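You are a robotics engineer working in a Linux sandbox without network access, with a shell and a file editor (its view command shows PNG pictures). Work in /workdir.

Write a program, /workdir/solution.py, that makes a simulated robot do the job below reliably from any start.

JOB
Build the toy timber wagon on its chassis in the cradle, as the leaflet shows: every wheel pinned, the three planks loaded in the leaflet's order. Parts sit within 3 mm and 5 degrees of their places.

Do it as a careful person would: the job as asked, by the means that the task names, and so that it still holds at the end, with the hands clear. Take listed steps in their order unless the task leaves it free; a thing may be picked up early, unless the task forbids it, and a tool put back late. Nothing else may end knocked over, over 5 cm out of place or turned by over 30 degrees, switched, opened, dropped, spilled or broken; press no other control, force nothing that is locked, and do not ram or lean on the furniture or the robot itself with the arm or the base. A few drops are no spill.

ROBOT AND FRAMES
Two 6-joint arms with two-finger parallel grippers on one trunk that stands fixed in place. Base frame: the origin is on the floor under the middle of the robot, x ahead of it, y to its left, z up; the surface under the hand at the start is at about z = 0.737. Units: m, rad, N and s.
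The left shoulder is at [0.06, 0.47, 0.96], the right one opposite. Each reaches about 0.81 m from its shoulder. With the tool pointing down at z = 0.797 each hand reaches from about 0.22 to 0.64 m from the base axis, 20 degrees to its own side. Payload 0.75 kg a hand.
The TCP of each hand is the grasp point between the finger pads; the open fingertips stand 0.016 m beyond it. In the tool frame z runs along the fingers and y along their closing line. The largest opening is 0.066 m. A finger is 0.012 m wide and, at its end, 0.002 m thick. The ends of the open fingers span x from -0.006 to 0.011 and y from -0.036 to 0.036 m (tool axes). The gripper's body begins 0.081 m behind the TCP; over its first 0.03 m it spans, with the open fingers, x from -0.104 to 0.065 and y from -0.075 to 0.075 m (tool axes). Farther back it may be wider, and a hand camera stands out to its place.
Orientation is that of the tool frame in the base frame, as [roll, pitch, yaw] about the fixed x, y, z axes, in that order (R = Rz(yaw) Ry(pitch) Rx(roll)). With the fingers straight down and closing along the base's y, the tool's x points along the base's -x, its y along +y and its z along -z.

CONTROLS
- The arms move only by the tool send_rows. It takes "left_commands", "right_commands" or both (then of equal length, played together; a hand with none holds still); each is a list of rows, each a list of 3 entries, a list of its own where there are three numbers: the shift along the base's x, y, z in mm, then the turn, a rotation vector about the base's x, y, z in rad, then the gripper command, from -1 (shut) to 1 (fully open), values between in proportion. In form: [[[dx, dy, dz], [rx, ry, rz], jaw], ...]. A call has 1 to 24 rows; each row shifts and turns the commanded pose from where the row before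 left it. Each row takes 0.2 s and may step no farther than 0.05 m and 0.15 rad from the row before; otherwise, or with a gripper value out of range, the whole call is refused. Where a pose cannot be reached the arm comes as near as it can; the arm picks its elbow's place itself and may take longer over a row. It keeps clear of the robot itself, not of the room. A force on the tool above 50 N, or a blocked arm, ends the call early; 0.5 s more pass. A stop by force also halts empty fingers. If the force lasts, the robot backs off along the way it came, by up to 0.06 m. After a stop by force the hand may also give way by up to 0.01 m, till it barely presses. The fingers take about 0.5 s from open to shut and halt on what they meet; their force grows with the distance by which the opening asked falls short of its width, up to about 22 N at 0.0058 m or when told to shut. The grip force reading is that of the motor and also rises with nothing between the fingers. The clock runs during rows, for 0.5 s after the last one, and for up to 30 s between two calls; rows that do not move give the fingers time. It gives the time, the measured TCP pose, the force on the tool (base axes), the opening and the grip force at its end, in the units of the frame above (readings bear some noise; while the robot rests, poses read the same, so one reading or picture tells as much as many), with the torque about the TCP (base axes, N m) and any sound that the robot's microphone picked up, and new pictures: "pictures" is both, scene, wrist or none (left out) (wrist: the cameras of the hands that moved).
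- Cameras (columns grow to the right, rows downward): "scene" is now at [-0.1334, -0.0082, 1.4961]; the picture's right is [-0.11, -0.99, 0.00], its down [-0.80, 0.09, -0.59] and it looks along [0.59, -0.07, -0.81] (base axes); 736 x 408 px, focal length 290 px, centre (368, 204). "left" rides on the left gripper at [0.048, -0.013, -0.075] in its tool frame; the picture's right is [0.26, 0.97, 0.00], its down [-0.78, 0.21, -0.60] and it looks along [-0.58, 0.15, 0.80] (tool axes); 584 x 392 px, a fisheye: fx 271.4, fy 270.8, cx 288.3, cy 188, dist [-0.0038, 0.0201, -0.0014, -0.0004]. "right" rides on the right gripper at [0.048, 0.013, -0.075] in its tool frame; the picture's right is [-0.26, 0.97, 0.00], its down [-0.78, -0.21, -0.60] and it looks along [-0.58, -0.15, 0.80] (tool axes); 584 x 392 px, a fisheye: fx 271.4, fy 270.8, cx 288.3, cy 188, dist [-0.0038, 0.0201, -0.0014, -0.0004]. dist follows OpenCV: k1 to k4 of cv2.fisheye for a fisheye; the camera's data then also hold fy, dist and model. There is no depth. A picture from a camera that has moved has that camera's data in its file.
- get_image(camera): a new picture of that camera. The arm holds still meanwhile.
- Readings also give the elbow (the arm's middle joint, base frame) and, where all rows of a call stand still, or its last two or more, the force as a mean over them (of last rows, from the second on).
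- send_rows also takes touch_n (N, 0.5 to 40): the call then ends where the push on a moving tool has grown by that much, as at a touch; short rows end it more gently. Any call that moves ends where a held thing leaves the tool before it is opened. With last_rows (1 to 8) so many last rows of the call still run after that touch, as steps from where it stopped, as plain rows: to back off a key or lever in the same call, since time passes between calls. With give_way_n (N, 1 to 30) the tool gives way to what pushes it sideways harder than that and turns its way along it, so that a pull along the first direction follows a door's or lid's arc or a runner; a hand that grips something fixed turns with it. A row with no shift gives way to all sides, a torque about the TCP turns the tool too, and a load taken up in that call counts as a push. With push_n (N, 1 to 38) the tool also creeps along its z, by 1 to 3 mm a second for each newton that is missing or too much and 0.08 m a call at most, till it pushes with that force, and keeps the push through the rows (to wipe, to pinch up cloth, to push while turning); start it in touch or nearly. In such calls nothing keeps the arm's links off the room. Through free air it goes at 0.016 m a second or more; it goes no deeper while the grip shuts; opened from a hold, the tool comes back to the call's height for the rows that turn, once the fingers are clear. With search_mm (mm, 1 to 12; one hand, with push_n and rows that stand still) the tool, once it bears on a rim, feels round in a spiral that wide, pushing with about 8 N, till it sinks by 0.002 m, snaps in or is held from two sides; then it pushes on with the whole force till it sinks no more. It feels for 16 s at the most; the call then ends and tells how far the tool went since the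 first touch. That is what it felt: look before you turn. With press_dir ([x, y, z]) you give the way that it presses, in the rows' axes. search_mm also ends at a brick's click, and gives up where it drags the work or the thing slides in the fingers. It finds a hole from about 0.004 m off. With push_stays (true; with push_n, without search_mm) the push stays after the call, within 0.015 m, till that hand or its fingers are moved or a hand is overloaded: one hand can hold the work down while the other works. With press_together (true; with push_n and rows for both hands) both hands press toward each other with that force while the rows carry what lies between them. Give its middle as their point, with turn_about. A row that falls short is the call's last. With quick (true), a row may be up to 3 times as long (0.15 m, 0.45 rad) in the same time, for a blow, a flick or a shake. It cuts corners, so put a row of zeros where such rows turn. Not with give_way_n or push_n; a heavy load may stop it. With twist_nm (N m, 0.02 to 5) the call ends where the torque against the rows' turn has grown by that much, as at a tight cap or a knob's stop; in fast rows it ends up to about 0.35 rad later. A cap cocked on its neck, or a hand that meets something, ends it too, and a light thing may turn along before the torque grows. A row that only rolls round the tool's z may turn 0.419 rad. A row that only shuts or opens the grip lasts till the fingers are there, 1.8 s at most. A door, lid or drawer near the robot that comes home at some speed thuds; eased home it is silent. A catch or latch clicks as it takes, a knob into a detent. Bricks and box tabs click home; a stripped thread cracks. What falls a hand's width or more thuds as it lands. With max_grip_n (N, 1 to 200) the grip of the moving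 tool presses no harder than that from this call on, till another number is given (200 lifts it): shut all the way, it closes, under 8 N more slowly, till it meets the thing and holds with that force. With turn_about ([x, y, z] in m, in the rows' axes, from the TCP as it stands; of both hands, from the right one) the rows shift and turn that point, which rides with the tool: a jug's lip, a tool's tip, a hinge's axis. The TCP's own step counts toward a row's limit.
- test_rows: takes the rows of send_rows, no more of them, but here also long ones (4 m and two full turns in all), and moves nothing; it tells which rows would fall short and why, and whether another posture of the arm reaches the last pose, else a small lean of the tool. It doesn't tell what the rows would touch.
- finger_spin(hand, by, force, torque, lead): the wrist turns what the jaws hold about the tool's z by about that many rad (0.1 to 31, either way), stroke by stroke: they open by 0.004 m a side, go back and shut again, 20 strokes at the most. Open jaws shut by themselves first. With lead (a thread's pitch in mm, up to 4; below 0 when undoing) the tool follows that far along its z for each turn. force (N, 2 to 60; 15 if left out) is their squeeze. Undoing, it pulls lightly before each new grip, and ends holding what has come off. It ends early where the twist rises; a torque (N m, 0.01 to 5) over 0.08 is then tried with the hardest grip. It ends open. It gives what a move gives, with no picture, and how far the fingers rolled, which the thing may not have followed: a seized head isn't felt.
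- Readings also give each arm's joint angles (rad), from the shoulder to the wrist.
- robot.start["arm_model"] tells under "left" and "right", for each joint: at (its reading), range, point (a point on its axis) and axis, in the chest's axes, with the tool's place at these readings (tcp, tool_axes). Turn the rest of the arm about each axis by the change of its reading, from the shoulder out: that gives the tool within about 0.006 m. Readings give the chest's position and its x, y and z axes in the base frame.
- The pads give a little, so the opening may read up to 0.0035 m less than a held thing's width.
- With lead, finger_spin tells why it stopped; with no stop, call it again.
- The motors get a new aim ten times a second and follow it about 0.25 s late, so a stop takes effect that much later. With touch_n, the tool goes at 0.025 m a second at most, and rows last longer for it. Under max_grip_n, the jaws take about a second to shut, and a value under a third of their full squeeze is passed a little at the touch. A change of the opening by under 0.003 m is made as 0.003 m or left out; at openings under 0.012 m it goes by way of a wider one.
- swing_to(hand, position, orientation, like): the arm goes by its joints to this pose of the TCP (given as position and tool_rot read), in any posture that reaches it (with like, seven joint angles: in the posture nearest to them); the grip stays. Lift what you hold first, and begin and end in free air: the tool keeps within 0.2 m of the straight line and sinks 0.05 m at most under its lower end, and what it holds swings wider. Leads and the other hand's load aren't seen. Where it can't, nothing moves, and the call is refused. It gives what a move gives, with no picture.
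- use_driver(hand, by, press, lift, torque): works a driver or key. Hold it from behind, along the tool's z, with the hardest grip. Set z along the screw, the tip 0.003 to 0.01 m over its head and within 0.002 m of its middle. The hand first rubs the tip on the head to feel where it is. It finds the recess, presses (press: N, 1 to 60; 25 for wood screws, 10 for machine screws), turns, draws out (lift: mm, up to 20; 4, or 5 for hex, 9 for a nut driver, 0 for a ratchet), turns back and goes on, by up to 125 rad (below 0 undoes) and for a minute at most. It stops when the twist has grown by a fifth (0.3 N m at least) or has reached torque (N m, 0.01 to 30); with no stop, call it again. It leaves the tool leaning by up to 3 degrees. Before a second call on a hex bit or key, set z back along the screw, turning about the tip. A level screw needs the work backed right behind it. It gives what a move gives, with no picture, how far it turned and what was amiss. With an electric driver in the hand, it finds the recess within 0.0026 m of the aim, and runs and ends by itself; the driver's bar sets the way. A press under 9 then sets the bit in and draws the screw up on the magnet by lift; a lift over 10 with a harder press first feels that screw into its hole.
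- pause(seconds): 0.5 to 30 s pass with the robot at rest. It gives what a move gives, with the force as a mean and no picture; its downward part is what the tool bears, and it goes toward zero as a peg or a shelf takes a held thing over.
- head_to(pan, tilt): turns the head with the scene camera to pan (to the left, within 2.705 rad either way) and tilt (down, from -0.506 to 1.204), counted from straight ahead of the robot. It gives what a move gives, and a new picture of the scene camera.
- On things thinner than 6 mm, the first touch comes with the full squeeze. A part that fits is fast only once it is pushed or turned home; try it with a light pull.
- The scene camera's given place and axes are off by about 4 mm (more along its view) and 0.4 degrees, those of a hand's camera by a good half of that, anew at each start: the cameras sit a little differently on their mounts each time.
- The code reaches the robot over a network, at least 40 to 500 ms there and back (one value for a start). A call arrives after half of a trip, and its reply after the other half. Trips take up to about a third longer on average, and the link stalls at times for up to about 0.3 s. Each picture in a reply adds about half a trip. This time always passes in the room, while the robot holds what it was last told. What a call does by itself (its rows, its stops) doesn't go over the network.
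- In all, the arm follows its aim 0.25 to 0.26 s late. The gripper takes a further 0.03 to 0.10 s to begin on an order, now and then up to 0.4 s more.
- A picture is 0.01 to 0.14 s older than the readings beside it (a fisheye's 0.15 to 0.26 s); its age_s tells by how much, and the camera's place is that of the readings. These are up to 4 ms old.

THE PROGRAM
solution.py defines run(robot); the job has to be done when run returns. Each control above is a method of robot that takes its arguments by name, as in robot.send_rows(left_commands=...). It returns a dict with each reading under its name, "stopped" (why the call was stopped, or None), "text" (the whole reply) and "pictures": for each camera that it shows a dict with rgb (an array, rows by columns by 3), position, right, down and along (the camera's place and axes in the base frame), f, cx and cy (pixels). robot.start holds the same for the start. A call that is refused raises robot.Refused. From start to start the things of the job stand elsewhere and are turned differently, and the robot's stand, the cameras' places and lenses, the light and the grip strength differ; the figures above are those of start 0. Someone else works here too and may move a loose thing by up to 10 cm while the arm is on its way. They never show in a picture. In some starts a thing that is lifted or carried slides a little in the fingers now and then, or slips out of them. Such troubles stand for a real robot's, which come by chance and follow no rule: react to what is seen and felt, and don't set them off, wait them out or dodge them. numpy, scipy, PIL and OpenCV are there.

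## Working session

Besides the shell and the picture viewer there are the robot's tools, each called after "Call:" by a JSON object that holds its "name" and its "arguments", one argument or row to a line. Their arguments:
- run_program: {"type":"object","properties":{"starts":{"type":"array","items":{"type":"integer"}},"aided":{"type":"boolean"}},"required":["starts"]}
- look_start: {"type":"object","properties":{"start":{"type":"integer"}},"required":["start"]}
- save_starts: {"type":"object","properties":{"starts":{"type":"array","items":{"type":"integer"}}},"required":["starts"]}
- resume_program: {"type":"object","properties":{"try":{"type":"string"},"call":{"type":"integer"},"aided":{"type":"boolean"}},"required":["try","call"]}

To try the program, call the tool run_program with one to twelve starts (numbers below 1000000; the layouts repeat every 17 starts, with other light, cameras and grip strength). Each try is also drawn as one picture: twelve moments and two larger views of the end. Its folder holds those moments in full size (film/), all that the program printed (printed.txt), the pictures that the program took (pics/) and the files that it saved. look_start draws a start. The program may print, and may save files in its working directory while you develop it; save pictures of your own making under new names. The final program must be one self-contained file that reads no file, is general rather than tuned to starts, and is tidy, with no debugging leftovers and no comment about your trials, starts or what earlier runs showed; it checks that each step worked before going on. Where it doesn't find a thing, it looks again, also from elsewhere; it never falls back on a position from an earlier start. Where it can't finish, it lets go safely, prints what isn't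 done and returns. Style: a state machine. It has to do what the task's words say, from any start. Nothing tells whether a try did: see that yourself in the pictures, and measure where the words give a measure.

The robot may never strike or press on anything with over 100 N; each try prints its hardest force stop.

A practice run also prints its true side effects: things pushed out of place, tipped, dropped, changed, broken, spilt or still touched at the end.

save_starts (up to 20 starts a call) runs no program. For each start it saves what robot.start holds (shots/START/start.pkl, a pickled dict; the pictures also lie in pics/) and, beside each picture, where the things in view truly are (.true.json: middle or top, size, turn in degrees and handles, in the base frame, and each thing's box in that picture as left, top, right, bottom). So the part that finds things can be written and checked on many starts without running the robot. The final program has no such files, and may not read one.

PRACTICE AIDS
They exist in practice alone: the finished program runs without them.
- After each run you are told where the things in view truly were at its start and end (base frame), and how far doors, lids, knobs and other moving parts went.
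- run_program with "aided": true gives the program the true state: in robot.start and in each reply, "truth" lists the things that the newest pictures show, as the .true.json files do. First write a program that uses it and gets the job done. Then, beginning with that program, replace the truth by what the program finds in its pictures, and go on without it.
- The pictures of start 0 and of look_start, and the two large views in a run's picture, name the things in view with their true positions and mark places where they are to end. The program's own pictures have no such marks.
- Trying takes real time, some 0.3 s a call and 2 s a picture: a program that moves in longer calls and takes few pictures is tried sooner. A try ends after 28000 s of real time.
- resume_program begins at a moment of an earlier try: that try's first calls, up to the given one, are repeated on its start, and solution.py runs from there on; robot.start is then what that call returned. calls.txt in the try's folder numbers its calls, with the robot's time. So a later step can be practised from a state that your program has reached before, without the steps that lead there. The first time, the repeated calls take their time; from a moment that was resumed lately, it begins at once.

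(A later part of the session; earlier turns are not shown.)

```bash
            hold.cost += self.fitting.get((hold.arm, hold.grip), 0)
        return cheapest(holds)

    @functools.cached_property
    def stages(self):
        """Places at which the part may be put down, each with the cost of going on from there."""
        kind, others = self.kind, self.site.known(self.part)
        stages = [(0, berth) for berth in kind.berths if all(norm((b.pose - berth)[:3, 3]) > 35 for b in others)]
        for (free, spot), (number, rest) in itertools.product(free_spots(self.site, self.part), enumerate(kind.stands)):
            for yaw in range(0, 45 if kind.round and abs(rest[2, 2]) > 0.9 else 360, 45):
                place = pose(spot) @ turn(Z, yaw) @ rest
                hull = apply(place, kind.hull)
                if self.relief.above(hull)[:, -3].min() > -1:
                    stages.append((3 * number + 2 * ramp(free - norm(hull[:, :2] - spot[:2]).max(), 20, -12), place))
        return sorted([(cost + min(self.to_fit(place).cost, 12), place) for cost, place in stages], key=first)[:12]

    def to_put_down(self, arm, grip):
        best = Hold()
        for onward, place in self.stages:
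            if onward < best.cost:
                hold = self.hold(arm, grip, place)
                hold.cost += onward
                best = cheapest([best, hold])
        return best

    def to_shift(self):
        """The best hold on the part for putting it down at a better place."""
        holds = [self.hold(arm, grip, self.part.pose) for arm in self.arms for grip in self.kind.grips]
        best = Hold()
        for hold in sorted(holds, key=lambda hold: hold.cost):
            if self.stages and hold.cost + self.stages[0][0] < best.cost:
                hold.cost += self.to_put_down(hold.arm, hold.grip).cost
                best = cheapest([best, hold])
        return best
''')
edit('70_plan',("""for seat in site.seats if "wheel" in seat.name and not seat.part for r""","""for seat in site.empty() if "wheel" in seat.name for r"""))
edit('65_find',("""

def first(pair):
    return pair[0]
""",""))
edit('10_geom',("""def along(a, b, step):""","""def first(pair):
    return pair[0]


def along(a, b, step):"""))
E
cat > src/67_look.py <<'E'


# ---------------------------------------------------------------- looking with the hands

def look(arm, *but):
    """Takes a picture with the hand's camera and learns from it where the hand is."""
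    view = arm.picture()
    guess = view.pose
    for spreads in (((2.5, 0.7),), ((6, 2), (2.5, 0.7)), ((15, 2), (4, 1))):
        if locate(arm.site, view, arm.tool, spreads, *but).found > 0.55:
            break
        view.pose = guess
    arm.seen_at(view.pose @ inv(arm.mount))
    return view


def look_at(arms, target, distance, lean=0):
    """A view of a point from the hand that gets there best, as a list that is empty if neither does."""
    cost, goal, arm = min([(*viewpoint(arm, target, distance, lean=lean), arm) for arm in arms], key=first)
    if cost == np.inf:
        return []
    arm.jaw = WIDEST
    arm.travel(goal)
    return [look(arm)]


def track_wagon(site, views):
    """Measures how far the wagon has slid along its cradle."""
    wagon, spread = site.wagon(), (4, 0.01, 0.01, 0.01, 0.01, 0.01)
    own, rest = (Fit(views, group, site.scene(*group), pose(), spread).search(100).refine((3, 2))
                 for group in (wagon, site.known(*wagon)))
    if min(own.count, rest.count) > 50 and min(own.found, rest.found) > 0.55:
        for body in wagon:
            body.pose = pose((own.twist - rest.twist)[0] * X) @ body.pose


def confirm(site, views, part, shift, twist):
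    """Corrects the pose of a part by some views. Tells whether it showed in them."""
    tilt = 1 if min(abs(abs(part.pose[2, 2]) - (0, 1))) < 0.004 else 5
    spread = (shift, shift, 0.3 + 0.3 * tilt, tilt, tilt, twist)
    place, fit = settle(site, views, part.kind, part.pose, spread, part)
    if fit.found > 0.5:
        part.pose = place
    return fit.found > 0.5


def check_stands(site, views):
    """Tells the planks apart by their colour, and sees how the parts sit in the jig's stands."""
    def tint(part):
        points = apply(part.pose, part.kind.hull * (0.8, 0.5, 1))
        seen = [sample(view.tint, view.pixels(points))[view.shows(view.pixels(points))
                & (cast(view.pose[:3, 3], unit(points - view.pose[:3, 3]), view.hand)[3] < 0)] for view in views]
        return np.median(np.vstack(seen), 0)

    planks = [part for part in site.parts if "plank" in part.name]
    seen, paints = np.array([tint(part) for part in planks]), TINTS[[PAINT[part.kind.paint] for part in planks]]
    order = max(itertools.permutations(range(len(planks))), key=lambda order: (seen[list(order)] * paints).sum())
    for part, berth in zip(planks, order):
        part.pose = part.kind.berths[berth]
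    for part in site.loose():
        if not confirm(site, views, part, 2, 1.5):
            part.lose(part.pose)


def recheck(site, arms, parts):
    """Looks at loose parts again. One that is not where it was counts as lost."""
    while parts:
        target, *parts = parts
        views = look_at(arms, target.pose[:3, 3], 200)
        parts = [part for part in parts
                 if norm((part.pose - target.pose)[:3, 3]) > 150 or not confirm(site, views, part, 2, 4)]
        if views and not confirm(site, views, target, 5, 12):
            target.lose(target.pose)


class Search:
    """Looks for the lost parts. What seems to be one is looked at closely from two sides."""

    def __init__(self, site, arms):
        self.site, self.arms, self.examined = site, arms, []

    def examine(self, part, spot):
        self.examined.append((part.kind, spot))
        views = sum((look_at(self.arms, spot, 130 + part.kind.half.max(), lean) for lean in (-14, 14)), [])
        sure, place = Finder(self.site, part.kind, views).identify(spot) if views else (0, None)
        if sure > 0.65 and all(norm((place - other.pose)[:3, 3]) > 7 for other in self.site.known()):
            part.pose = place

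    def scan(self, views):
        for kind in dict.fromkeys(part.kind for part in self.site.lost()) if views else ():
            for sure, place in Finder(self.site, kind, views).candidates():
                new = all(norm(place[:3, 3] - spot) > 10 for other, spot in self.examined if other is kind)
                if self.site.lost(kind) and new and sure > 0.45:
                    self.examine(self.site.lost(kind)[0], place[:3, 3])

    def tour(self, part):
        """Goes over the whole workplace, outward from where the part was last seen and each time from another side."""
        stops = [x * X + y * Y for x in (-150, -10, 130) for y in range(-480, 481, 120)]
        lean, part.searches = (0, 20, -20)[part.searches % 3], part.searches + 1
        for stop in [part.last_seen * (1, 1, 0)] + sorted(stops, key=lambda stop: norm(stop - part.last_seen)):
            if part.pose is None:
                self.scan(look_at(self.arms, stop, 240, lean))
E
cat > src/75_handle.py <<'E'


# ---------------------------------------------------------------- handling a part

def sight(arm, part, shift, twist):
    """Looks at a part that lies near the hand and corrects its pose."""
    if not confirm(arm.site, [look(arm, part)], part, shift, twist):
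        part.lose(part.pose)
        raise Setback(f"the {part.name} is not where it was")


def watch(arm, creep=0.01):
    """Looks where the hand is, and whether the part has slid in it."""
    if arm.gap < 1:
        raise Setback(f"the {arm.held.name} has slipped out")
    view, held = look(arm), arm.held.moved(None)
    bare, held.pose = copy.copy(view), arm.load
    bare.riders = view.riders[:1]

    def fit(slip, turned=0):
        spread = (slip, min(slip, 0.4), slip, min(slip, 1), 3 * slip, min(slip, 1))
        trial = Fit([bare], [held], arm.site.scene(), arm.tool @ pose(FINGERTIP - 6 * Z), spread, 2.5)
        trial.twist[4] = turned * DEG
        return (trial.search(250) if slip > 1 else trial).refine((3, 2))

    best = fit(creep)
    for slide in ((2, 0), (7, 0), (7, 30), (7, -30), (7, 60), (7, -60), (14, 0)):
        best = max((best.found + 0.1, best), (lambda slid: (slid.found, slid))(fit(*slide)), key=first)[1]
        if best.found > 0.7:
            break
    if best.found < 0.45:
        raise Setback(f"the {held.name} does not show in the fingers")
    arm.in_hand = inv(arm.tool) @ best.motion @ held.pose
    return view


def go_by_wagon(arm, view):
    """Takes the hand's place from the wagon alone."""
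    track_wagon(arm.site, [view])
    wagon = arm.site.wagon()
    fit = Fit([view], wagon, arm.site.scene(*wagon), arm.tool, (2, 1.5, 1.5, 0.3, 0.3, 0.3), 3).search(200)
    if fit.refine((3, 2)).found > 0.5:
        view.pose = inv(fit.motion) @ view.pose
        arm.seen_at(view.pose @ inv(arm.mount))
    return view


def backed(tool, height):
    """The tool drawn upward in the plane of its pads."""
    return pose(unit(Z - tool[2, 1] * tool[:3, 1]) * height) @ tool


def take_hold(part, hold):
    arm, grip, part.pose = hold.arm, hold.grip, hold.place
    sunk = apply(part.pose, part.kind.hull)[:, 2].max() - apply(part.pose @ grip.pose, FINGERTIP)[2] + 3
    arm.jaw, play = hold.opening, (hold.opening - grip.width) / 2
    arm.travel(pose(18 * Z) @ backed(part.pose @ grip.pose, sunk))
    sight(arm, part, 6, 12)
    arm.reach(backed(part.pose @ grip.pose, sunk), (5, 0.5 * play, 5))
    sight(arm, part, 2, 4)
    arm.reach(part.pose @ grip.pose, (3, 0.7 * play, 2), free=False)
    seen = (inv(arm.tool) @ part.pose @ grip.pose)[:3, 3] * (1, 0, 1)
    arm.grip(0)
    if not -5 < arm.gap - grip.width < 3:
        raise Setback(f"the fingers did not close on the {part.name}")
    arm.held, arm.in_hand, part.pose = part, pose(seen) @ inv(grip.pose), None


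def let_go(arm, opening):
    """Opens the fingers and draws them off what they held."""
    if arm.held:
        arm.held.pose, arm.held = arm.load, None
    arm.grip(opening)
    arm.move(backed(arm.tool, 32), pace=4, free=False)


def put_down(hold):
    arm, part = hold.arm, hold.arm.held
    arm.travel(pose(30 * Z) @ hold.place @ inv(arm.in_hand))
    for height in (13, -0.5):
        watch(arm)
        arm.move(pose(height * Z) @ hold.place @ inv(arm.in_hand), pace=4, free=height > 0)
    let_go(arm, hold.opening)
    part.pose = hold.place
    sight(arm, part, 5, 12)


def check_seat(site, view, seat, part):
    """Sees how a part sits in its seat. Tells whether it showed there; it counts as seated if it is home."""
    home = site.home(seat)
    spread = np.r_[0.1 + 4 * abs(home[:3, 2]), 0.5, 0.5, 0.5] if seat.kind.round else (3, 1, 2, 0.5, 0.5, 1)
    guess = home @ pose(max(site.offset(seat, part.pose)[1], 0) * Z)
    place, fit = settle(site, [view], part.kind, guess, spread, part)
    if fit.found > 0.45:
        part.unseat()
        part.pose = place
        aside, height = site.offset(seat, place)
        if aside < 2.3 and height < 1.8:
            part.seat, seat.part = seat, part
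    return fit.found > 0.45


class Fitting:
    """Guides the part in a hand into its seat."""

    def __init__(self, seat, hold):
        self.seat, self.arm, self.site, self.opening = seat, hold.arm, hold.arm.site, hold.opening
        self.turned = inv(self.site.home(seat)) @ seat.kind.aligned(self.site.home(seat), hold.place)

    def tool(self, height, aside=ORIGIN):
        return self.site.home(self.seat) @ pose(height * Z + aside) @ self.turned @ inv(self.arm.in_hand)

    def measure(self):
        go_by_wagon(self.arm, watch(self.arm))
        return self.site.offset(self.seat, self.arm.load)

    def wriggle(self, start, end, circle, force=0):
        """Moves the part along its seat's axis, circling a little, so that it finds its way and does not jam."""
        steps = np.linspace(0, 1, int(abs(start - end) / 2.5) + (10 if circle else 3))[1:]
        goals = [self.tool(start + (end - start) * t, circle * np.sin(np.pi * t) ** 0.5 * (rot(1.1 * i * Z) @ X))
                 for i, t in enumerate(steps)]
        self.arm.move(*goals, free=False, push=-force * self.site.home(self.seat)[:3, 2])

    def approach(self):
        self.arm.travel(pose(22 * Z) @ self.tool(self.seat.depth + 6))
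        self.measure()

    def enter(self, circle):
        """Lines the part up and lets its nose feel for the hole. Tells whether it went in."""
        depth, lead = self.seat.depth, self.seat.chamfer + 4
        self.arm.reach(self.tool(depth + 3), (1.8, 1.3, 1.8))
        self.wriggle(depth + 1, depth - lead, circle)
        aside, height = self.measure()
        if aside < 1.5 and not self.site.entered(self.seat, self.arm.load):
            self.wriggle(height - 2, height - 7, 1)
            self.measure()
        return self.site.entered(self.seat, self.arm.load)

    def drive_home(self):
        aside, height = self.site.offset(self.seat, self.arm.load)
        for force, circle in ((1, 0), (3, 0.7), (7, 1), (12, 1)):
            self.wriggle(height, 0, circle, force)
            aside, height = self.measure()
            if height < 1.1 and aside < 1.8:
                break

    def withdraw(self):
        height = self.site.offset(self.seat, self.arm.load)[1]
        if height < self.seat.depth + 3:
            way = self.site.home(self.seat)[:3, 2] * (self.seat.depth + 5 - height)
            self.arm.move(pose(way) @ self.arm.tool, pace=3, free=False)
E
cat > src/80_board.py <<'E'


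# ---------------------------------------------------------------- sliding the jig board
# The arms cannot work on the far end of the chassis unless the board lies close in front of the robot.

def working_place(site):
    """The nearest place for the board at which both arms reach all of it and the bench still carries it."""
    x, y = site.frame[:2, 3]
    farthest = max(apply(site.frame, berth[:3, 3])[0] for part in site.parts for berth in part.kind.berths)
    shift = np.array([min(470 - x, 605 - farthest, 0), np.clip(y, 15, 35) - y, 0]) @ site.frame[:3, :3]
    return site.frame @ pose(np.clip(shift, (-150, -160, 0), (0, 160, 0)))


def way_to(site, goal):
    """How far the board's ends are from where they would be at some place."""
    ends = np.outer(BOARD_Y, Y)
    return norm(apply(goal, ends) - apply(site.frame, ends)).max()


def best_handle(arm, motion):
    """The best hold on one of the fixtures on the arm's side of the board, for a motion of the board."""
    site, holds = arm.site, []
    handles = [(x, 205 * arm.sign, 3, 30) for x in (-126, -100, -74, -30)]
    handles += [(x, PIN_RACK, 11, 26) for x in RACK_X if arm.sign < 0]
    relief = Relief(site.scene())
    for (*tip, width), slant, play in itertools.product(handles, range(-15, 46, 15), (14, 9)):
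        grip = Grip(np.array(tip) * site.scale, slanted(slant), Y, width * site.scale, 0)
        cost = (arm.strain(np.array([grip.pose, motion @ grip.pose])).sum() + (slant / 60) ** 2 + 3 / play
                + crowding(relief, arm, grip.pose[None], grip.width + play)[0] + abs(abs(tip[1]) - 205) / 200)
        holds.append(Hold(cost, arm, grip, pose(), grip.width + play))
    return cheapest(holds)


def take_handle(hold):
    arm, tool = hold.arm, hold.grip.pose
    arm.jaw = hold.opening
    arm.travel(backed(tool, 70), alone=False)
    for height in (22, 0):
        look(arm)
        arm.reach(backed(tool, height), (4, 2.5, 2.5), free=height > 0)
    arm.grip(0)
    if not -5 < arm.gap - hold.grip.width < 3:
        raise Setback(f"the {arm.side} hand got no hold of the jig")


def pull(site, arms, motion):
    """Moves both hands with the board. Its new place follows from where they get to."""
    before = np.array([arm.tool[:3, 3] for arm in arms])
    shares = ease(int(norm(apply(motion, before) - before).max() / 3) + 4)
    rows = {arm: arm.rows(arm.straight([blend(pose(), motion, share) @ arm.tool for share in shares], 50),
                          3 * unit(apply(motion, start) - start)) for arm, start in zip(arms, before)}
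    try:
        play(rows)
        play({arm: arm.rows([arm.q]) for arm in arms})
    finally:
        after = np.array([arm.tool[:3, 3] for arm in arms])
        yaw = np.cross(unit(before[1] - before[0]), unit(after[1] - after[0]))[2]
        site.frame = site.frame @ pose((after - before).mean(0) * (1, 1, 0)) @ about(before.mean(0), rot(yaw * Z))


def slide_board(site, arms, goal):
    """Takes the board by its fixtures with both hands and slides it over the bench to a place."""
    holds = [best_handle(arm, inv(site.frame) @ goal) for arm in arms]
    if max(hold.cost for hold in holds) == np.inf:
        raise Setback("no hold on the jig is within reach")
    for arm in arms:
        arm.rest()
    for hold in holds:
        take_handle(hold)
    for _ in range(3):
        if way_to(site, goal) > 4:
            pull(site, arms, inv(site.frame) @ goal)
    for hold in holds:
        let_go(hold.arm, hold.opening)
        look(hold.arm)
E
cat > src/90_main.py <<'E'


# ---------------------------------------------------------------- the state machine

class Builder:
    """Each state is a method that does one step, checks it, and returns the next state."""
    PATIENCE, MOST_PICKS, MOST_SEARCHES = 12, 70, 3

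    def __init__(self, robot):
        self.robot, self.site = robot, Site(pose((500, 0, BOARD_LEVEL)), USUAL_SCALE)
        self.arms = right, left = [Arm(robot, side, self.site) for side in ("right", "left")]
        right.other, left.other = left, right
        self.seat = self.part = self.hold = self.planner = self.fitting = None
        self.surveyed = self.drawn = self.closing = False
        self.setbacks = self.picks = self.inspections = 0
        self.state = self.find_jig

    def run(self):
        while self.state:
            try:
                self.state = self.state()
            except (Setback, self.robot.Refused) as trouble:
                print("Setback:", trouble)
                self.setbacks += 1
                self.state = self.recover if self.setbacks < self.PATIENCE + 5 else self.report

    # Finding things

    def find_jig(self):
        for arm in self.arms:
            arm.swing_aside()
        rough = rough_site(View(self.robot.get_image(camera="scene")["pictures"]["scene"]))
        for pan in (0, 0.35, -0.35):
            rough = rough or rough_site(View(self.robot.head_to(pan=pan, tilt=0.9)["pictures"]["scene"]))
        if not rough:
            raise Setback("the jig is not in sight")
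        self.site.set_up(rough.frame, rough.scale)
        return self.take_stock

    def take_stock(self):
        views = survey(self.site, self.arms)
        track_wagon(self.site, views)
        check_stands(self.site, views)
        self.surveyed = True
        Search(self.site, self.arms).scan(views)
        return self.choose

    def search(self):
        Search(self.site, self.arms).tour(self.part)
        return self.choose

    # Deciding what comes next

    def choose(self):
        site, self.hold, self.fitting = self.site, None, None
        if not site.empty():
            return self.inspect
        seat = site.empty()[0]
        for self.part in site.lost():
            needed = self.part.kind is seat.kind and not site.loose(seat.kind)
            if self.part.searches < (self.MOST_SEARCHES if needed else 1):
                return self.search
        if not site.loose(seat.kind) or self.picks > self.MOST_PICKS:
            return self.close
        for part in self.in_the_way():
            self.planner, self.seat = Planner(site, self.arms, part, site.empty(part.kind)), None
            self.hold = self.planner.to_shift()
            if self.hold.cost < np.inf:
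                return self.pick
        return self.plan if self.drawn else self.draw_near

    def in_the_way(self):
        """The loose parts that would not ride on the board or, once it is near, lie where a wheel has to pass."""
        site, relief = self.site, Relief(lanes(self.site), 4, (0,))
        for part in site.loose():
            hull = apply(part.pose, part.kind.hull)
            begun = any(site.entered(seat, part.pose) for seat in site.empty(part.kind))
            if (relief.above(hull).min() < 0 and not begun) if self.drawn else hull[:, 2].min() < -4:
                yield part

    def plan(self):
        """Picks the part for the next seat, and whether it goes there straight or is put down for another grip."""
        site, seat = self.site, self.site.empty()[0]
        parts = [part for part in site.loose(seat.kind) if site.entered(seat, part.pose)] or site.loose(seat.kind)
        planners, plans = [Planner(site, self.arms, part, [seat]) for part in parts], []
        for planner in planners:
            hold = planner.to_fit(planner.part.pose)
            plans.append((hold.cost + norm((planner.part.pose - seat.place)[:3, 3]) / 200, hold, planner, seat))
        if min(map(first, plans)) > 4 + min(planners[0].fitting.values()):
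            plans += [(hold.cost + 5, hold, planner, None) for planner in planners for hold in [planner.to_shift()]]
        cost, hold, self.planner, self.seat = min(plans, key=first)
        if cost == np.inf:
            raise Setback(f"no way was found to fit the {seat.name}")
        self.hold = hold
        return self.pick

    # Moving the board

    def draw_near(self):
        site, goal = self.site, working_place(self.site)
        if way_to(site, goal) > 15:
            left_behind = list(self.in_the_way())
            slide_board(site, self.arms, goal)
            for part in left_behind:
                part.pose = inv(site.frame) @ site.first_frame @ part.pose
            recheck(site, self.arms, [part for part in site.loose() if not part.kind.berths])
        self.drawn = True
        return self.choose

    def close(self):
        """Puts the board back where it was and takes the hands away."""
        self.closing, self.hold = True, None
        if way_to(self.site, self.site.first_frame) > 15:
            slide_board(self.site, self.arms, self.site.first_frame)
        for arm in self.arms:
            arm.rest()
        return self.report

    # Moving a part

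    def pick(self):
        arm, self.part, self.picks = self.hold.arm, self.planner.part, self.picks + 1
        take_hold(self.part, self.hold)
        if self.seat and self.site.entered(self.seat, arm.load) and self.site.offset(self.seat, arm.load)[1] > 1:
            self.fitting = Fitting(self.seat, self.hold)
            return self.press
        arm.move(pose(25 * Z) @ arm.tool, pace=5, free=False)
        watch(arm, 0.3)
        return self.carry if self.seat else self.put_aside

    def present_grip(self):
        grip = copy.copy(self.hold.grip)
        grip.pose = inv(self.hold.arm.in_hand)
        return grip

    def put_aside(self):
        hold = self.planner.to_put_down(self.hold.arm, self.present_grip())
        if hold.cost == np.inf:
            return self.lay_down
        put_down(hold)
        return self.choose

    def lay_down(self):
        """Lowers a part that sits badly in the fingers onto a free spot and lets it find its own rest."""
        arm, part = self.hold.arm, self.part
        places = [level(spot, yaw * DEG) @ turn(Y, 180 - tilt) @ arm.in_hand for _, spot in free_spots(self.site, part)
                  for yaw in range(-90, 91, 30) for tilt in (0, 20, 40)]
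        tools = np.array([pose((1 - apply(place, part.kind.hull)[:, 2].min()) * Z) @ place for place in places])
        tools = tools @ inv(arm.in_hand)
        tools[:, 2, 3] = np.maximum(tools[:, 2, 3], FINGERTIP[2] + 2)
        tool = tools[(arm.strain(tools) + np.arange(len(tools)) / 20).argmin()]
        arm.travel(pose(40 * Z) @ tool)
        arm.move(tool, pace=4, free=False)
        let_go(arm, arm.gap + 14)
        part.lose(part.pose)
        return self.choose

    def carry(self):
        hold = self.planner.hold(self.hold.arm, self.present_grip(), self.site.home(self.seat))
        if hold.cost == np.inf:
            return self.put_aside
        fitting = Fitting(self.seat, hold)
        fitting.approach()
        self.fitting = fitting
        return self.insert

    def insert(self):
        for circle in (0.6, 1, 1.5, 2):
            if self.fitting.enter(circle):
                return self.press
        raise Setback(f"the {self.seat.name} does not go in")

    def press(self):
        self.fitting.drive_home()
        return self.release

    def release(self):
        arm, part = self.hold.arm, self.part
        let_go(arm, self.fitting.opening)
        if not check_seat(self.site, go_by_wagon(arm, look(arm, part)), self.seat, part):
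            self.view_seats([(self.seat, part)])
        if not part.seat:
            raise Setback(f"the {self.seat.name} is not home")
        self.setbacks = 0
        return self.choose

    # Checking and recovering

    def view_seats(self, pairs):
        """Looks at parts in their seats from several sides. One that shows from none counts as lost."""
        for lean, arm in itertools.product((0, 20, -20), self.arms):
            if pairs:
                middle = np.mean([part.pose[:3, 3] for _, part in pairs], 0)
                for view in look_at([arm], middle + 30 * arm.sign * Y, 210, lean):
                    go_by_wagon(arm, view)
                    pairs = [(seat, part) for seat, part in pairs
                             if seat.place[1, 3] * arm.sign < -40 or not check_seat(self.site, view, seat, part)]
        for _, part in pairs:
            part.lose(part.pose)

    def inspect(self):
        self.inspections += 1
        self.view_seats([(seat, seat.part) for seat in self.site.seats])
        return self.choose if self.site.empty() and self.inspections < 3 else self.close

    def recover(self):
        """After a setback: tries again with what is still in a hand, or else frees the hands and looks afresh."""
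        fitting, self.fitting = self.fitting, None
        if self.hold:
            self.part.failed_grips.append((self.hold.arm, self.hold.grip))
        for arm in self.arms:
            if arm.held and arm.gap > 1 and self.setbacks < self.PATIENCE + 2:
                if fitting:
                    fitting.withdraw()
                steps = (self.carry if self.seat else self.put_aside, self.put_aside, self.lay_down)
                return steps[2 if self.setbacks >= self.PATIENCE else (self.setbacks - 1) % 3]
            if arm.held:
                arm.held.lose(arm.load)
                arm.held = None
            if arm.jaw == 0:
                let_go(arm, arm.gap + 12)
        if self.closing or self.setbacks >= self.PATIENCE:
            return self.close
        if not self.surveyed:
            return self.find_jig
        return self.look_around if self.setbacks % 2 == 0 else self.choose

    def look_around(self):
        recheck(self.site, self.arms, self.site.loose())
        self.view_seats([(seat, seat.part) for seat in self.site.seats if seat.part])
        return self.choose

    def report(self):
        undone = [seat.name for seat in self.site.empty()]
        print("Not done: " + ", ".join(undone) if undone else "The wagon is built.")


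def run(robot):
    Builder(robot).run()
E
python3 - <<'E'
import sys; sys.path.insert(0,'/workdir')
from ed import *
f='/workdir/exp/hooks.py'
cut(f,'def truth_parts','def run(robot)','')
edit(f,("wrap(Fitting,'offset',off)","""wrap(Fitting,'measure',off)
    def cs(r,b,site,view,seat,part):
        snap(); say('   seat',seat.name,FITS[-1],r,tw(inv(site.home(seat))@seat.kind.aligned(part.pose,site.home(seat))),bool(part.seat),true_of(site,part,part.pose))
    wrap(G,'check_seat',cs)
    wrap(Finder,'identify',lambda r,b,f,spot:r[0]>.4 and say('   ident',f.kind.name,len(f.stains),'%.2f'%r[0],r[1][:3,3],'tilt %d'%angle(r[1][:3,2],Z),true_of(f.site,Part(f.kind),r[1])))
    wrap(G,'look_at',lambda r,b,arms,t,*a:(snap(),say('   look_at',t,*FITS)))
    wrap(G,'confirm',lambda r,b,site,views,part,*a:len(views)>1 and say('   stand',part.name,FITS[-1],(part.pose-b)[:3,3],tw(part.pose@inv(b))[3:]),lambda s,v,part,*a:part.pose)
    wrap(G,'pull',lambda r,b,site,arms,m:say('   pull',tw(m),'got',tw(inv(b)@site.frame),'gaps',[a.gap for a in arms],[a.force for a in arms]),lambda s,*a:s.frame)
    wrap(G,'take_handle',lambda r,b,h:say('   handle',h.grip.pose[:3,3],h.grip.pose[:3,2],'%.2f'%h.cost,h.arm.gap,*FITS))
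    wrap(G,'track_wagon',lambda r,b,s,v:abs(s.chassis.pose[0,3]-b)>.7 and say('   wagon x %.1f'%s.chassis.pose[0,3],*FITS[-2:]),lambda s,v:s.chassis.pose[0,3])
    wrap(Setback,'__init__',lambda r,b,s,*a:say('## SETBACK',*a))"""),
("b.part.name,b.part.pose[:3,3],'->'","b.planner.part.name,b.planner.part.pose[:3,3],'->'"),("b.part.kind.grips","b.planner.part.kind.grips"),
("say('==',name,'clock %d cpu %d'%(REC.clock,time.process_time()))","say('==',name,'clock %d cpu %d'%(REC.clock,time.process_time()),'board',tw(inv(b.site.first_frame)@b.site.frame)[[0,1,5]])"),
("STATES='find_jig take_stock choose pick put_aside carry insert release draw_near put_back search recover inspect'","STATES='find_jig take_stock choose pick put_aside lay_down carry insert press release draw_near close search recover look_around inspect'"),
("frame=arm.site.frame,","frame=arm.site.frame,first=arm.site.first_frame,"))
E
sed -i 's/site.__init__(/site.set_up(/' t13.py t22.py; ./mk.sh; awk 'length>120' src/*.py | cut -c1-80; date
```

```text
                      @ turn(Z, roll * share) @ pose(-eye - ahead * (distance + 
        self.like = np.clip(3 * cv2.morphologyEx(np.float32(share), cv2.MORPH_TO
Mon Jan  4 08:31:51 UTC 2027
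```

Call:
{"name": "run_program", "arguments": {
  "starts": [6,14,15],
  "aided": true
}}

```text
start 6: the program ran to its end; ended at 4897 s after 1692 calls; force stops 0; side effects: none; picture: runs/013_start6/film.png
truly, at the start (base frame, m): small wheel middle [0.373, 0.23, 0.781], turned 6.0 degrees; linchpin middle [0.618, -0.09, 0.758], turned 150.0 degrees; small wheel middle [0.413, -0.163, 0.781], turned 6.0 degrees; linchpin middle [0.321, -0.047, 0.758], turned 50.0 degrees; large wheel middle [0.469, 0.24, 0.789], turned 6.0 degrees; linchpin middle [0.41, -0.323, 0.758], turned -62.0 degrees; large wheel middle [0.509, -0.154, 0.789], turned 6.0 degrees; linchpin middle [0.444, -0.09, 0.758], turned -59.0 degrees; wagon bolster middle [0.412, 0.168, 0.762], turned 36.0 degrees; wagon bolster middle [0.383, -0.076, 0.762], turned 6.0 degrees; wagon stake middle [0.412, -0.294, 0.792], turned -84.0 degrees; wagon stake middle [0.455, -0.29, 0.792], turned -84.0 degrees; wagon stake middle [0.498, -0.286, 0.792], turned -84.0 degrees; wagon stake middle [0.541, -0.281, 0.792], turned -84.0 degrees; dark toy plank middle [0.413, 0.316, 0.766], turned -84.0 degrees; pale toy plank middle [0.405, 0.391, 0.766], turned -84.0 degrees
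truly, at the end (base frame, m): small wheel middle [0.446, 0.095, 0.783], turned -174.0 degrees; small wheel middle [0.458, -0.014, 0.783], turned 6.0 degrees; linchpin middle [0.591, -0.02, 0.796], turned 154.0 degrees; large wheel middle [0.577, 0.108, 0.79], turned 6.0 degrees; linchpin middle [0.444, 0.116, 0.788], turned -49.0 degrees; large wheel middle [0.588, 0.0, 0.79], turned 6.0 degrees; linchpin middle [0.46, -0.034, 0.788], turned -164.0 degrees; wagon bolster middle [0.452, 0.041, 0.826], turned -84.0 degrees; wagon bolster middle [0.582, 0.055, 0.826], turned -82.0 degrees; wagon stake middle [0.391, -0.098, 0.758], turned -173.0 degrees; wagon stake middle [0.459, -0.286, 0.792], turned -72.0 degrees; wagon stake middle [0.586, 0.027, 0.852], turned -131.0 degrees; wagon stake middle [0.579, 0.082, 0.852], turned -128.0 degrees; dark toy plank middle [0.411, 0.317, 0.766], turned -84.0 degrees; pale toy plank middle [0.402, 0.392, 0.766], turned -84.0 degrees; reddish toy plank middle [0.563, 0.314, 0.766], turned 6.0 degrees
Setback: the linchpin does not show in the fingers
Setback: the stake is not where it was
Setback: the right arm cannot go straight there
Not done: front left stake, front right stake, dark plank, pale plank, reddish plank
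seated 12 calls 1692 clock 4896 cpu 609

start 14: the program ran to its end; ended at 1005 s after 402 calls; force stops 0; side effects: none; picture: runs/013_start14/film.png
truly, at the start (base frame, m): small wheel middle [0.394, 0.161, 0.774], turned -3.0 degrees; linchpin middle [0.471, -0.281, 0.75], turned -19.0 degrees; small wheel middle [0.371, -0.238, 0.774], turned -3.0 degrees; linchpin middle [0.544, -0.183, 0.75], turned 6.0 degrees; large wheel middle [0.492, 0.156, 0.782], turned -169.0 degrees; linchpin middle [0.479, -0.412, 0.75], turned -10.0 degrees; large wheel middle [0.469, -0.244, 0.782], turned -169.0 degrees; wagon bolster middle [0.435, -0.167, 0.755], turned -11.0 degrees; wagon bolster middle [0.322, -0.044, 0.755], turned -150.0 degrees; wagon stake middle [0.349, -0.369, 0.785], turned -93.0 degrees; wagon stake middle [0.393, -0.372, 0.785], turned -93.0 degrees; wagon stake middle [0.437, -0.374, 0.785], turned -93.0 degrees; wagon stake middle [0.481, -0.377, 0.785], turned -93.0 degrees; dark toy plank middle [0.448, 0.241, 0.759], turned -93.0 degrees; pale toy plank middle [0.452, 0.317, 0.759], turned -93.0 degrees; reddish toy plank middle [0.6, 0.213, 0.759], turned -3.0 degrees
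truly, at the end (base frame, m): small wheel middle [0.448, 0.013, 0.775], turned -4.0 degrees; linchpin middle [0.472, -0.282, 0.75], turned -20.0 degrees; small wheel middle [0.44, -0.098, 0.775], turned -4.0 degrees; linchpin middle [0.572, -0.127, 0.789], turned 124.0 degrees; large wheel middle [0.58, 0.004, 0.783], turned -4.0 degrees; linchpin middle [0.439, -0.118, 0.781], turned -142.0 degrees; large wheel middle [0.573, -0.106, 0.783], turned -4.0 degrees; wagon bolster middle [0.344, -0.171, 0.755], turned -3.0 degrees; wagon bolster middle [0.323, -0.044, 0.755], turned -150.0 degrees; wagon stake middle [0.348, -0.369, 0.785], turned -94.0 degrees; wagon stake middle [0.392, -0.372, 0.785], turned -94.0 degrees; wagon stake middle [0.436, -0.375, 0.785], turned -94.0 degrees; wagon stake middle [0.48, -0.378, 0.785], turned -94.0 degrees; dark toy plank middle [0.45, 0.241, 0.759], turned -94.0 degrees; pale toy plank middle [0.454, 0.317, 0.759], turned -94.0 degrees; reddish toy plank middle [0.602, 0.212, 0.759], turned -4.0 degrees
Setback: no way was found to fit the front left linchpin
Setback: no way was found to fit the front left linchpin
Setback: no way was found to fit the front left linchpin
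Setback: no way was found to fit the front left linchpin
Setback: no way was found to fit the front left linchpin
Setback: no way was found to fit the front left linchpin
Setback: no way was found to fit the front left linchpin
Setback: no way was found to fit the front left linchpin
Setback: no way was found to fit the front left linchpin
Setback: no way was found to fit the front left linchpin
Setback: no way was found to fit the front left linchpin
Setback: no way was found to fit the front left linchpin
Not done: front left linchpin, rear bolster, front bolster, rear left stake, rear right stake, front left stake, front right stake, dark plank, pale plank, reddish plank
seated 7 calls 402 clock 1005 cpu 104

start 15: the program ran to its end; ended at 4299 s after 1673 calls; force stops 0; side effects: none; picture: runs/013_start15/film.png
truly, at the start (base frame, m): small wheel middle [0.52, 0.155, 0.783], turned -1.0 degrees; linchpin middle [0.453, -0.257, 0.759], turned -42.0 degrees; small wheel middle [0.511, -0.25, 0.783], turned -1.0 degrees; linchpin middle [0.734, -0.294, 0.759], turned 124.0 degrees; large wheel middle [0.618, 0.152, 0.791], turned -116.0 degrees; linchpin middle [0.481, -0.051, 0.759], turned 127.0 degrees; large wheel middle [0.61, -0.252, 0.791], turned -116.0 degrees; linchpin middle [0.459, -0.22, 0.759], turned -76.0 degrees; wagon bolster middle [0.464, 0.044, 0.763], turned 111.0 degrees; wagon bolster middle [0.468, -0.184, 0.763], turned -173.0 degrees; wagon stake middle [0.493, -0.383, 0.794], turned -91.0 degrees; wagon stake middle [0.537, -0.384, 0.794], turned -91.0 degrees; wagon stake middle [0.582, -0.385, 0.794], turned -91.0 degrees; wagon stake middle [0.626, -0.386, 0.794], turned -91.0 degrees; dark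 toy plank middle [0.571, 0.237, 0.767], turned -91.0 degrees; pale toy plank middle [0.573, 0.314, 0.767], turned -91.0 degrees
truly, at the end (base frame, m): small wheel middle [0.574, 0.01, 0.784], turned -1.0 degrees; linchpin middle [0.572, -0.123, 0.79], turned 101.0 degrees; small wheel middle [0.572, -0.102, 0.784], turned -1.0 degrees; linchpin middle [0.574, 0.03, 0.79], turned 3.0 degrees; large wheel middle [0.708, 0.009, 0.792], turned -1.0 degrees; large wheel middle [0.707, -0.104, 0.792], turned -1.0 degrees; wagon bolster middle [0.707, -0.048, 0.828], turned 88.0 degrees; wagon bolster middle [0.573, -0.046, 0.828], turned -91.0 degrees; wagon stake middle [0.492, -0.381, 0.794], turned -87.0 degrees; wagon stake middle [0.728, 0.063, 0.758], turned 167.0 degrees; wagon stake middle [0.706, -0.076, 0.855], turned 13.0 degrees; wagon stake middle [0.708, -0.02, 0.855], turned -126.0 degrees; dark toy plank middle [0.566, 0.24, 0.767], turned -91.0 degrees; pale toy plank middle [0.568, 0.317, 0.767], turned -91.0 degrees; reddish toy plank middle [0.721, 0.218, 0.767], turned -1.0 degrees
Setback: the rear left stake is not home
Setback: the stake is not where it was
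Setback: the stake is not where it was
Setback: the fingers did not close on the stake
Setback: the fingers did not close on the stake
Setback: the fingers did not close on the stake
Setback: the fingers did not close on the stake
Setback: the fingers did not close on the stake
Setback: the fingers did not close on the stake
Setback: the fingers did not close on the stake
Setback: the fingers did not close on the stake
Setback: the stake is not where it was
Setback: the fingers did not close on the stake
Not done: front left stake, front right stake, dark plank, pale plank, reddish plank
seated 12 calls 1673 clock 4299 cpu 547
```

```bash
cd /workdir; ls runs | tail -4; for r in 013_start6 013_start14 013_start15; do echo "#### $r"; grep -E "SETBACK|   seat|pull|handle|== (draw|search|look_ar|close)" runs/$r/dev.txt | sed 's/  */ /g; s/\[ /[/g; s/ \]/]/g' | cut -c1-150 | head -32; done
```

```text
012_start6
013_start14
013_start15
013_start6
#### 013_start6
63 == draw_near clock 209 cpu 36 board [0. 0. 0.]
71 handle [-25.1 -197.7 18.9] [0. 0. -1.] 0.23 28.7 0.87/479
77 handle [-25.1 197.7 18.9] [0. 0. -1.] 0.23 28.7 0.91/544
79 pull [-14.8 -5.8 0. 0. 0. 0.] got [-15.2 -5.3 0. 0. 0. 0.] gaps [28.7, 28.7] [array([1.5, 0.2, -3.5]), array([1.6, -1.8, -4.1])]
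158 seat front right wheel 0.72/141 True [-0. -0. -0.1 -0.1 -0.2 -0.] True true-seen [5.2 1.7 -0.6] tilt 90
179 seat front left wheel 0.90/175 True [-0.1 0. -0.1 -0. 0.1 0.] True true-seen [5.1 -0.5 -0.6] tilt 90
206 seat rear right wheel 0.88/148 True [-0. -0.1 0.3 0.1 0. 0.] True true-seen [2.1 2.2 -1.2] tilt 90
228 seat rear left wheel 0.91/172 True [-0. 0.1 -0.4 -0. 0. 0.] True true-seen [4.3 1.2 -1.2] tilt 90
239 ## SETBACK the linchpin does not show in the fingers
252 seat rear right linchpin 0.45/33 True [0.1 -0. -0.5 0. -0.1 -0.] True true-seen [5.3 1.3 0.1] tilt 4
277 seat front right linchpin 0.80/57 True [0.1 0. 0.2 0.1 0. -0.] True true-seen [6.3 1.5 -0.9] tilt 3
318 seat rear left linchpin 0.38/25 False [0.9 -0.3 -0.2 0.1 0.4 -0.1] False true-seen [4.5 1.8 -0.2] tilt 4
327 seat rear left linchpin 0.80/39 True [0. 0. 1.5 0. -0. 0.] True true-seen [5.5 1.5 -1.9] tilt 4
369 seat front left linchpin 0.80/60 True [-0.1 0. 0.5 -0. 0. -0.] True true-seen [4.2 1.7 -1.2] tilt 3
389 seat rear bolster 0.99/323 True [0.3 0.1 0.1 -0.6 0.1 0.2] True true-seen [5.2 1.6 -0.2] tilt 0
407 seat front bolster 0.91/295 True [-0.2 -0.7 -0.4 -2. -0.1 0.5] True true-seen [4.3 0.7 0.3] tilt 0
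412 ## SETBACK the stake is not where it was
412 == search clock 1104 cpu 103 board [-35.2 28. 2.]
597 seat rear left stake 0.81/72 True [-0.1 0. -1. -0. -0.5 -0.] True true-seen [3. -0.2 0.9] tilt 0
617 seat rear right stake 0.18/13 False [1.7 -0.4 0.2 -0.2 -0.2 -0.1] False true-seen [4.5 1.4 -0.3] tilt 0
620 seat rear right stake 0.19/7 False [2. -0.4 0.2 -0.2 -0.2 -0.1] False true-seen [4.5 1.4 -0.3] tilt 0
624 seat rear right stake 0.88/42 True [0. 0. 0.5 -0.1 0.1 -0.] True true-seen [6.6 0.9 -0.6] tilt 0
646 ## SETBACK the right arm cannot go straight there
652 == search clock 1769 cpu 192 board [-35.2 28. 2.]
865 == search clock 2429 cpu 278 board [-35.2 28. 2.]
1115 == search clock 3217 cpu 374 board [-35.2 28. 2.]
1280 == search clock 3719 cpu 438 board [-35.2 28.2 2.]
1519 == search clock 4412 cpu 541 board [-34.9 28.2 2.]
1667 == close clock 4829 cpu 606 board [-34.4 28.4 2.]
1675 handle [-25.1 -197.7 18.9] [0. 0. -1.] 0.23 28.7 0.91/440
1681 handle [-25.1 197.7 18.9] [0. 0. -1.] 0.23 28.7 0.97/559
1683 pull [33.4 -29.6 0. 0. 0. -2.] got [32.8 -28.6 0. 0. 0. -1.8] gaps [28.7, 28.7] [array([-1.7, -0.7, 2.3]), array([-2.7, 1.2, 4.9])]
#### 013_start14
55 == draw_near clock 156 cpu 32 board [0. 0. 0.]
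62 handle [-25.5 -200.3 18.9] [0. 0. -1.] 0.24 29.1 0.92/497
70 handle [-25.5 200.3 18.9] [0. 0. -1.] 0.23 29.1 0.87/416
73 pull [-11.5 62.2 0. 0. 0. 0.] got [-10.4 59.8 0. 0. 0. 0.1] gaps [29.1, 29.1] [array([-3. , -3. , 2.7]), array([2.4, -0.8, -0.4])]
144 seat front right wheel 0.84/140 True [-0.1 -0. -0.4 -0.2 -0.1 -0.] True true-seen [2.2 3.3 -0.1] tilt 90
165 seat front left wheel 0.81/130 True [0.1 0. -0.1 0.2 0.2 0.] True true-seen [1.5 1.5 -0.1] tilt 90
187 seat rear right wheel 0.93/178 True [-0. -0.1 -0.3 0. -0.3 0.] True true-seen [2.6 3.7 0.2] tilt 90
207 seat rear left wheel 0.85/130 True [-0. 0.1 -0.1 0.1 -0.3 -0.] True true-seen [1.8 1.8 0.2] tilt 90
230 seat rear right linchpin 0.77/56 True [0. 0. 0.4 0.2 -0.1 -0.] True true-seen [1.9 3.8 0.5] tilt 2
254 seat front right linchpin 0.57/41 True [-0.1 -0.1 -0.5 -0. 0. -0.] True true-seen [2.1 2.8 1.2] tilt 3
297 seat rear left linchpin 0.46/34 True [0.1 0. 0.3 0. -0.1 0.] True true-seen [3.4 2.6 0.6] tilt 4
297 ## SETBACK no way was found to fit the front left linchpin
297 ## SETBACK no way was found to fit the front left linchpin
297 == look_around clock 708 cpu 74 board [-10.4 61.8 0.2]
309 seat front right wheel 0.85/145 True [-0. 0. 0.3 -0.2 -0.3 0.] True true-seen [2.2 3. -0.1] tilt 90
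309 seat rear right wheel 0.86/134 True [-0. -0.1 -0.4 -0.1 -0.2 0.] True true-seen [1.6 2.3 0.1] tilt 90
309 seat rear right linchpin 0.83/29 True [0. -0. 0.9 -0. 0.1 0.] True true-seen [2.6 2.8 -0.] tilt 4
309 seat front right linchpin 0.55/29 True [-0. 0. -2.3 -0. -0.1 0.] True true-seen [1.4 2.6 3.] tilt 3
313 seat front left wheel 0.88/160 True [-0. -0. 0.4 0.4 -0.1 0.] True true-seen [2.7 3.2 -0.1] tilt 90
313 seat rear left wheel 0.82/133 True [-0. 0. -0.3 0.2 0. -0.] True true-seen [2.1 1.9 0.1] tilt 90
313 seat rear left linchpin 1.00/50 True [0. 0. 0.7 -0. 0.1 -0.] True true-seen [2.9 2.6 0.2] tilt 4
313 ## SETBACK no way was found to fit the front left linchpin
313 ## SETBACK no way was found to fit the front left linchpin
313 == look_around clock 757 cpu 80 board [-10.4 61.8 0.2]
324 seat front right wheel 0.87/148 True [-0. 0. 0.5 -0.1 -0.2 0.] True true-seen [1.5 3.2 -0.1] tilt 90
324 seat rear right wheel 0.87/138 True [-0. -0. -0.4 0. -0.1 -0.] True true-seen [0.8 2.3 0.1] tilt 90
324 seat rear right linchpin 0.81/25 True [-0. 0. 1.1 0. 0.1 0.] True true-seen [1.9 2.8 -0.2] tilt 4
324 seat front right linchpin 0.71/38 True [-0. 0. -2.7 0. -0.1 0.] True true-seen [0.6 2.6 3.4] tilt 3
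328 seat front left wheel 0.87/156 True [-0. -0. 0.5 0.4 -0.1 0.] True true-seen [2.2 3. -0.1] tilt 90
328 seat rear left wheel 0.84/133 True [-0. 0. -0.4 0. 0.1 -0.] True true-seen [1.6 2. 0.1] tilt 90
328 seat rear left linchpin 1.00/50 True [0. 0. 0.7 -0. 0.1 -0.] True true-seen [2.4 2.6 0.2] tilt 4
328 ## SETBACK no way was found to fit the front left linchpin
#### 013_start15
63 == draw_near clock 186 cpu 37 board [0. 0. 0.]
70 handle [-69.3 -202.6 19.] [0. 0. -1.] 0.23 29.4 0.82/488
77 handle [-120.7 202.6 19.] [0. 0. -1.] 0.26 29.4 0.86/615
81 pull [-146.7 59.6 0. 0. 0. 0.] got [-142.3 57.4 0. 0. 0. -0.1] gaps [29.4, 29.4] [array([1.4, 0.6, -14.8]), array([0.9, 0.2, 0.1])]
83 pull [-4.4 2.1 0. 0. 0. 0.1] got [-1.7 0.9 0. 0. 0. 0.] gaps [29.4, 29.4] [array([0.2, -0.6, -11.6]), array([2.8, -1.3, -1.2])]
123 seat front right wheel 0.86/129 True [-0. -0. -0.2 0.2 -0.2 -0.] True true-seen [-1.5 -2.4 0.1] tilt 90
144 seat front left wheel 0.86/135 True [-0. 0. 0.9 0. 0. -0.] True true-seen [-1.3 -2. 0.1] tilt 90
165 seat rear right wheel 0.95/158 True [-0.1 -0. -0.2 0. 0. 0.] True true-seen [-1.2 -1.7 0.2] tilt 90
196 seat rear left wheel 0.87/143 True [-0. 0.1 -0.3 0. -0.1 -0.] True true-seen [-0.7 -2.8 0.3] tilt 90
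218 seat rear right linchpin 0.64/47 True [0.1 0. -0.3 0. -0.2 -0.] True true-seen [-0.9 -2.2 1.2] tilt 4
242 seat front right linchpin 0.62/48 True [-0.1 -0. 0.7 -0. 0.1 -0.] True true-seen [-1.6 -1.3 0.2] tilt 4
281 seat rear left linchpin 0.70/51 True [-0.1 -0. 0.4 -0. 0.1 -0.] True true-seen [-1.1 -2.3 0.6] tilt 3
322 seat front left linchpin 0.88/58 True [0. -0.1 -2.8 0. 0.1 0.] True true-seen [-1.1 -1.3 3.7] tilt 4
342 seat rear bolster 1.00/322 True [-0.2 -0.2 0.8 0.3 -0.3 -0.] True true-seen [-0.8 -1.7 -0.2] tilt 0
366 seat front bolster 0.98/272 True [-0.2 -0.2 0.5 -0.8 -0.1 0.] True true-seen [-1. -1.1 0.1] tilt 0
395 seat rear left stake 0.14/14 False [1.2 1.7 10.1 1.1 -0.2 -0.] False true-seen [20.8 77.7 -106.1] tilt 90
398 seat rear left stake 0.07/3 False [1.4 1.7 10.1 1.1 -0.2 -0.] False true-seen [20.8 77.7 -106.1] tilt 90
402 seat rear left stake 0.12/7 False [1.9 1.7 10.1 1.1 -0.2 -0.] False true-seen [20. 77.7 -106.1] tilt 90
406 seat rear left stake 0.13/5 False [1.8 1.7 10.1 1.1 -0.2 -0.] False true-seen [20. 77.7 -106.1] tilt 90
410 seat rear left stake 0.11/6 False [4. 1.7 10.1 1.1 -0.2 -0.] False true-seen [20. 77.7 -106.1] tilt 90
414 seat rear left stake 0.08/4 False [2.7 1.7 10.1 1.1 -0.2 -0.] False true-seen [19.8 77.7 -106.1] tilt 90
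419 seat rear left stake 0.09/5 False [2.8 1.7 10.1 1.1 -0.2 -0.] False true-seen [19.8 77.7 -106.1] tilt 90
419 ## SETBACK the rear left stake is not home
419 == search clock 1050 cpu 100 board [-142.8 57.8 -0.3]
661 seat rear left stake 0.91/90 True [0.1 0. -1.1 0. 1.1 0.] True true-seen [-1.5 -2.1 2.1] tilt 0
681 seat rear right stake 0.55/51 True [-0.1 0.1 -3.9 -0.6 -0.7 -0.] True true-seen [-2. -1.9 4.8] tilt 0
684 ## SETBACK the stake is not where it was
684 == search clock 1712 cpu 196 board [-142.8 57.8 -0.3]
782 ## SETBACK the stake is not where it was
782 == look_around clock 1971 cpu 237 board [-142.9 57.8 -0.4]
795 seat front right wheel 0.80/83 True [0. 0. 0.1 -0.1 -0.1 0.] True true-seen [-1.4 -1.1 0.1] tilt 90
795 seat rear right wheel 0.93/128 True [0. -0. -0.1 0.2 -0. -0.] True true-seen [-0.7 -2.2 0.2] tilt 90
```

View /workdir/runs/013_start15/film.png

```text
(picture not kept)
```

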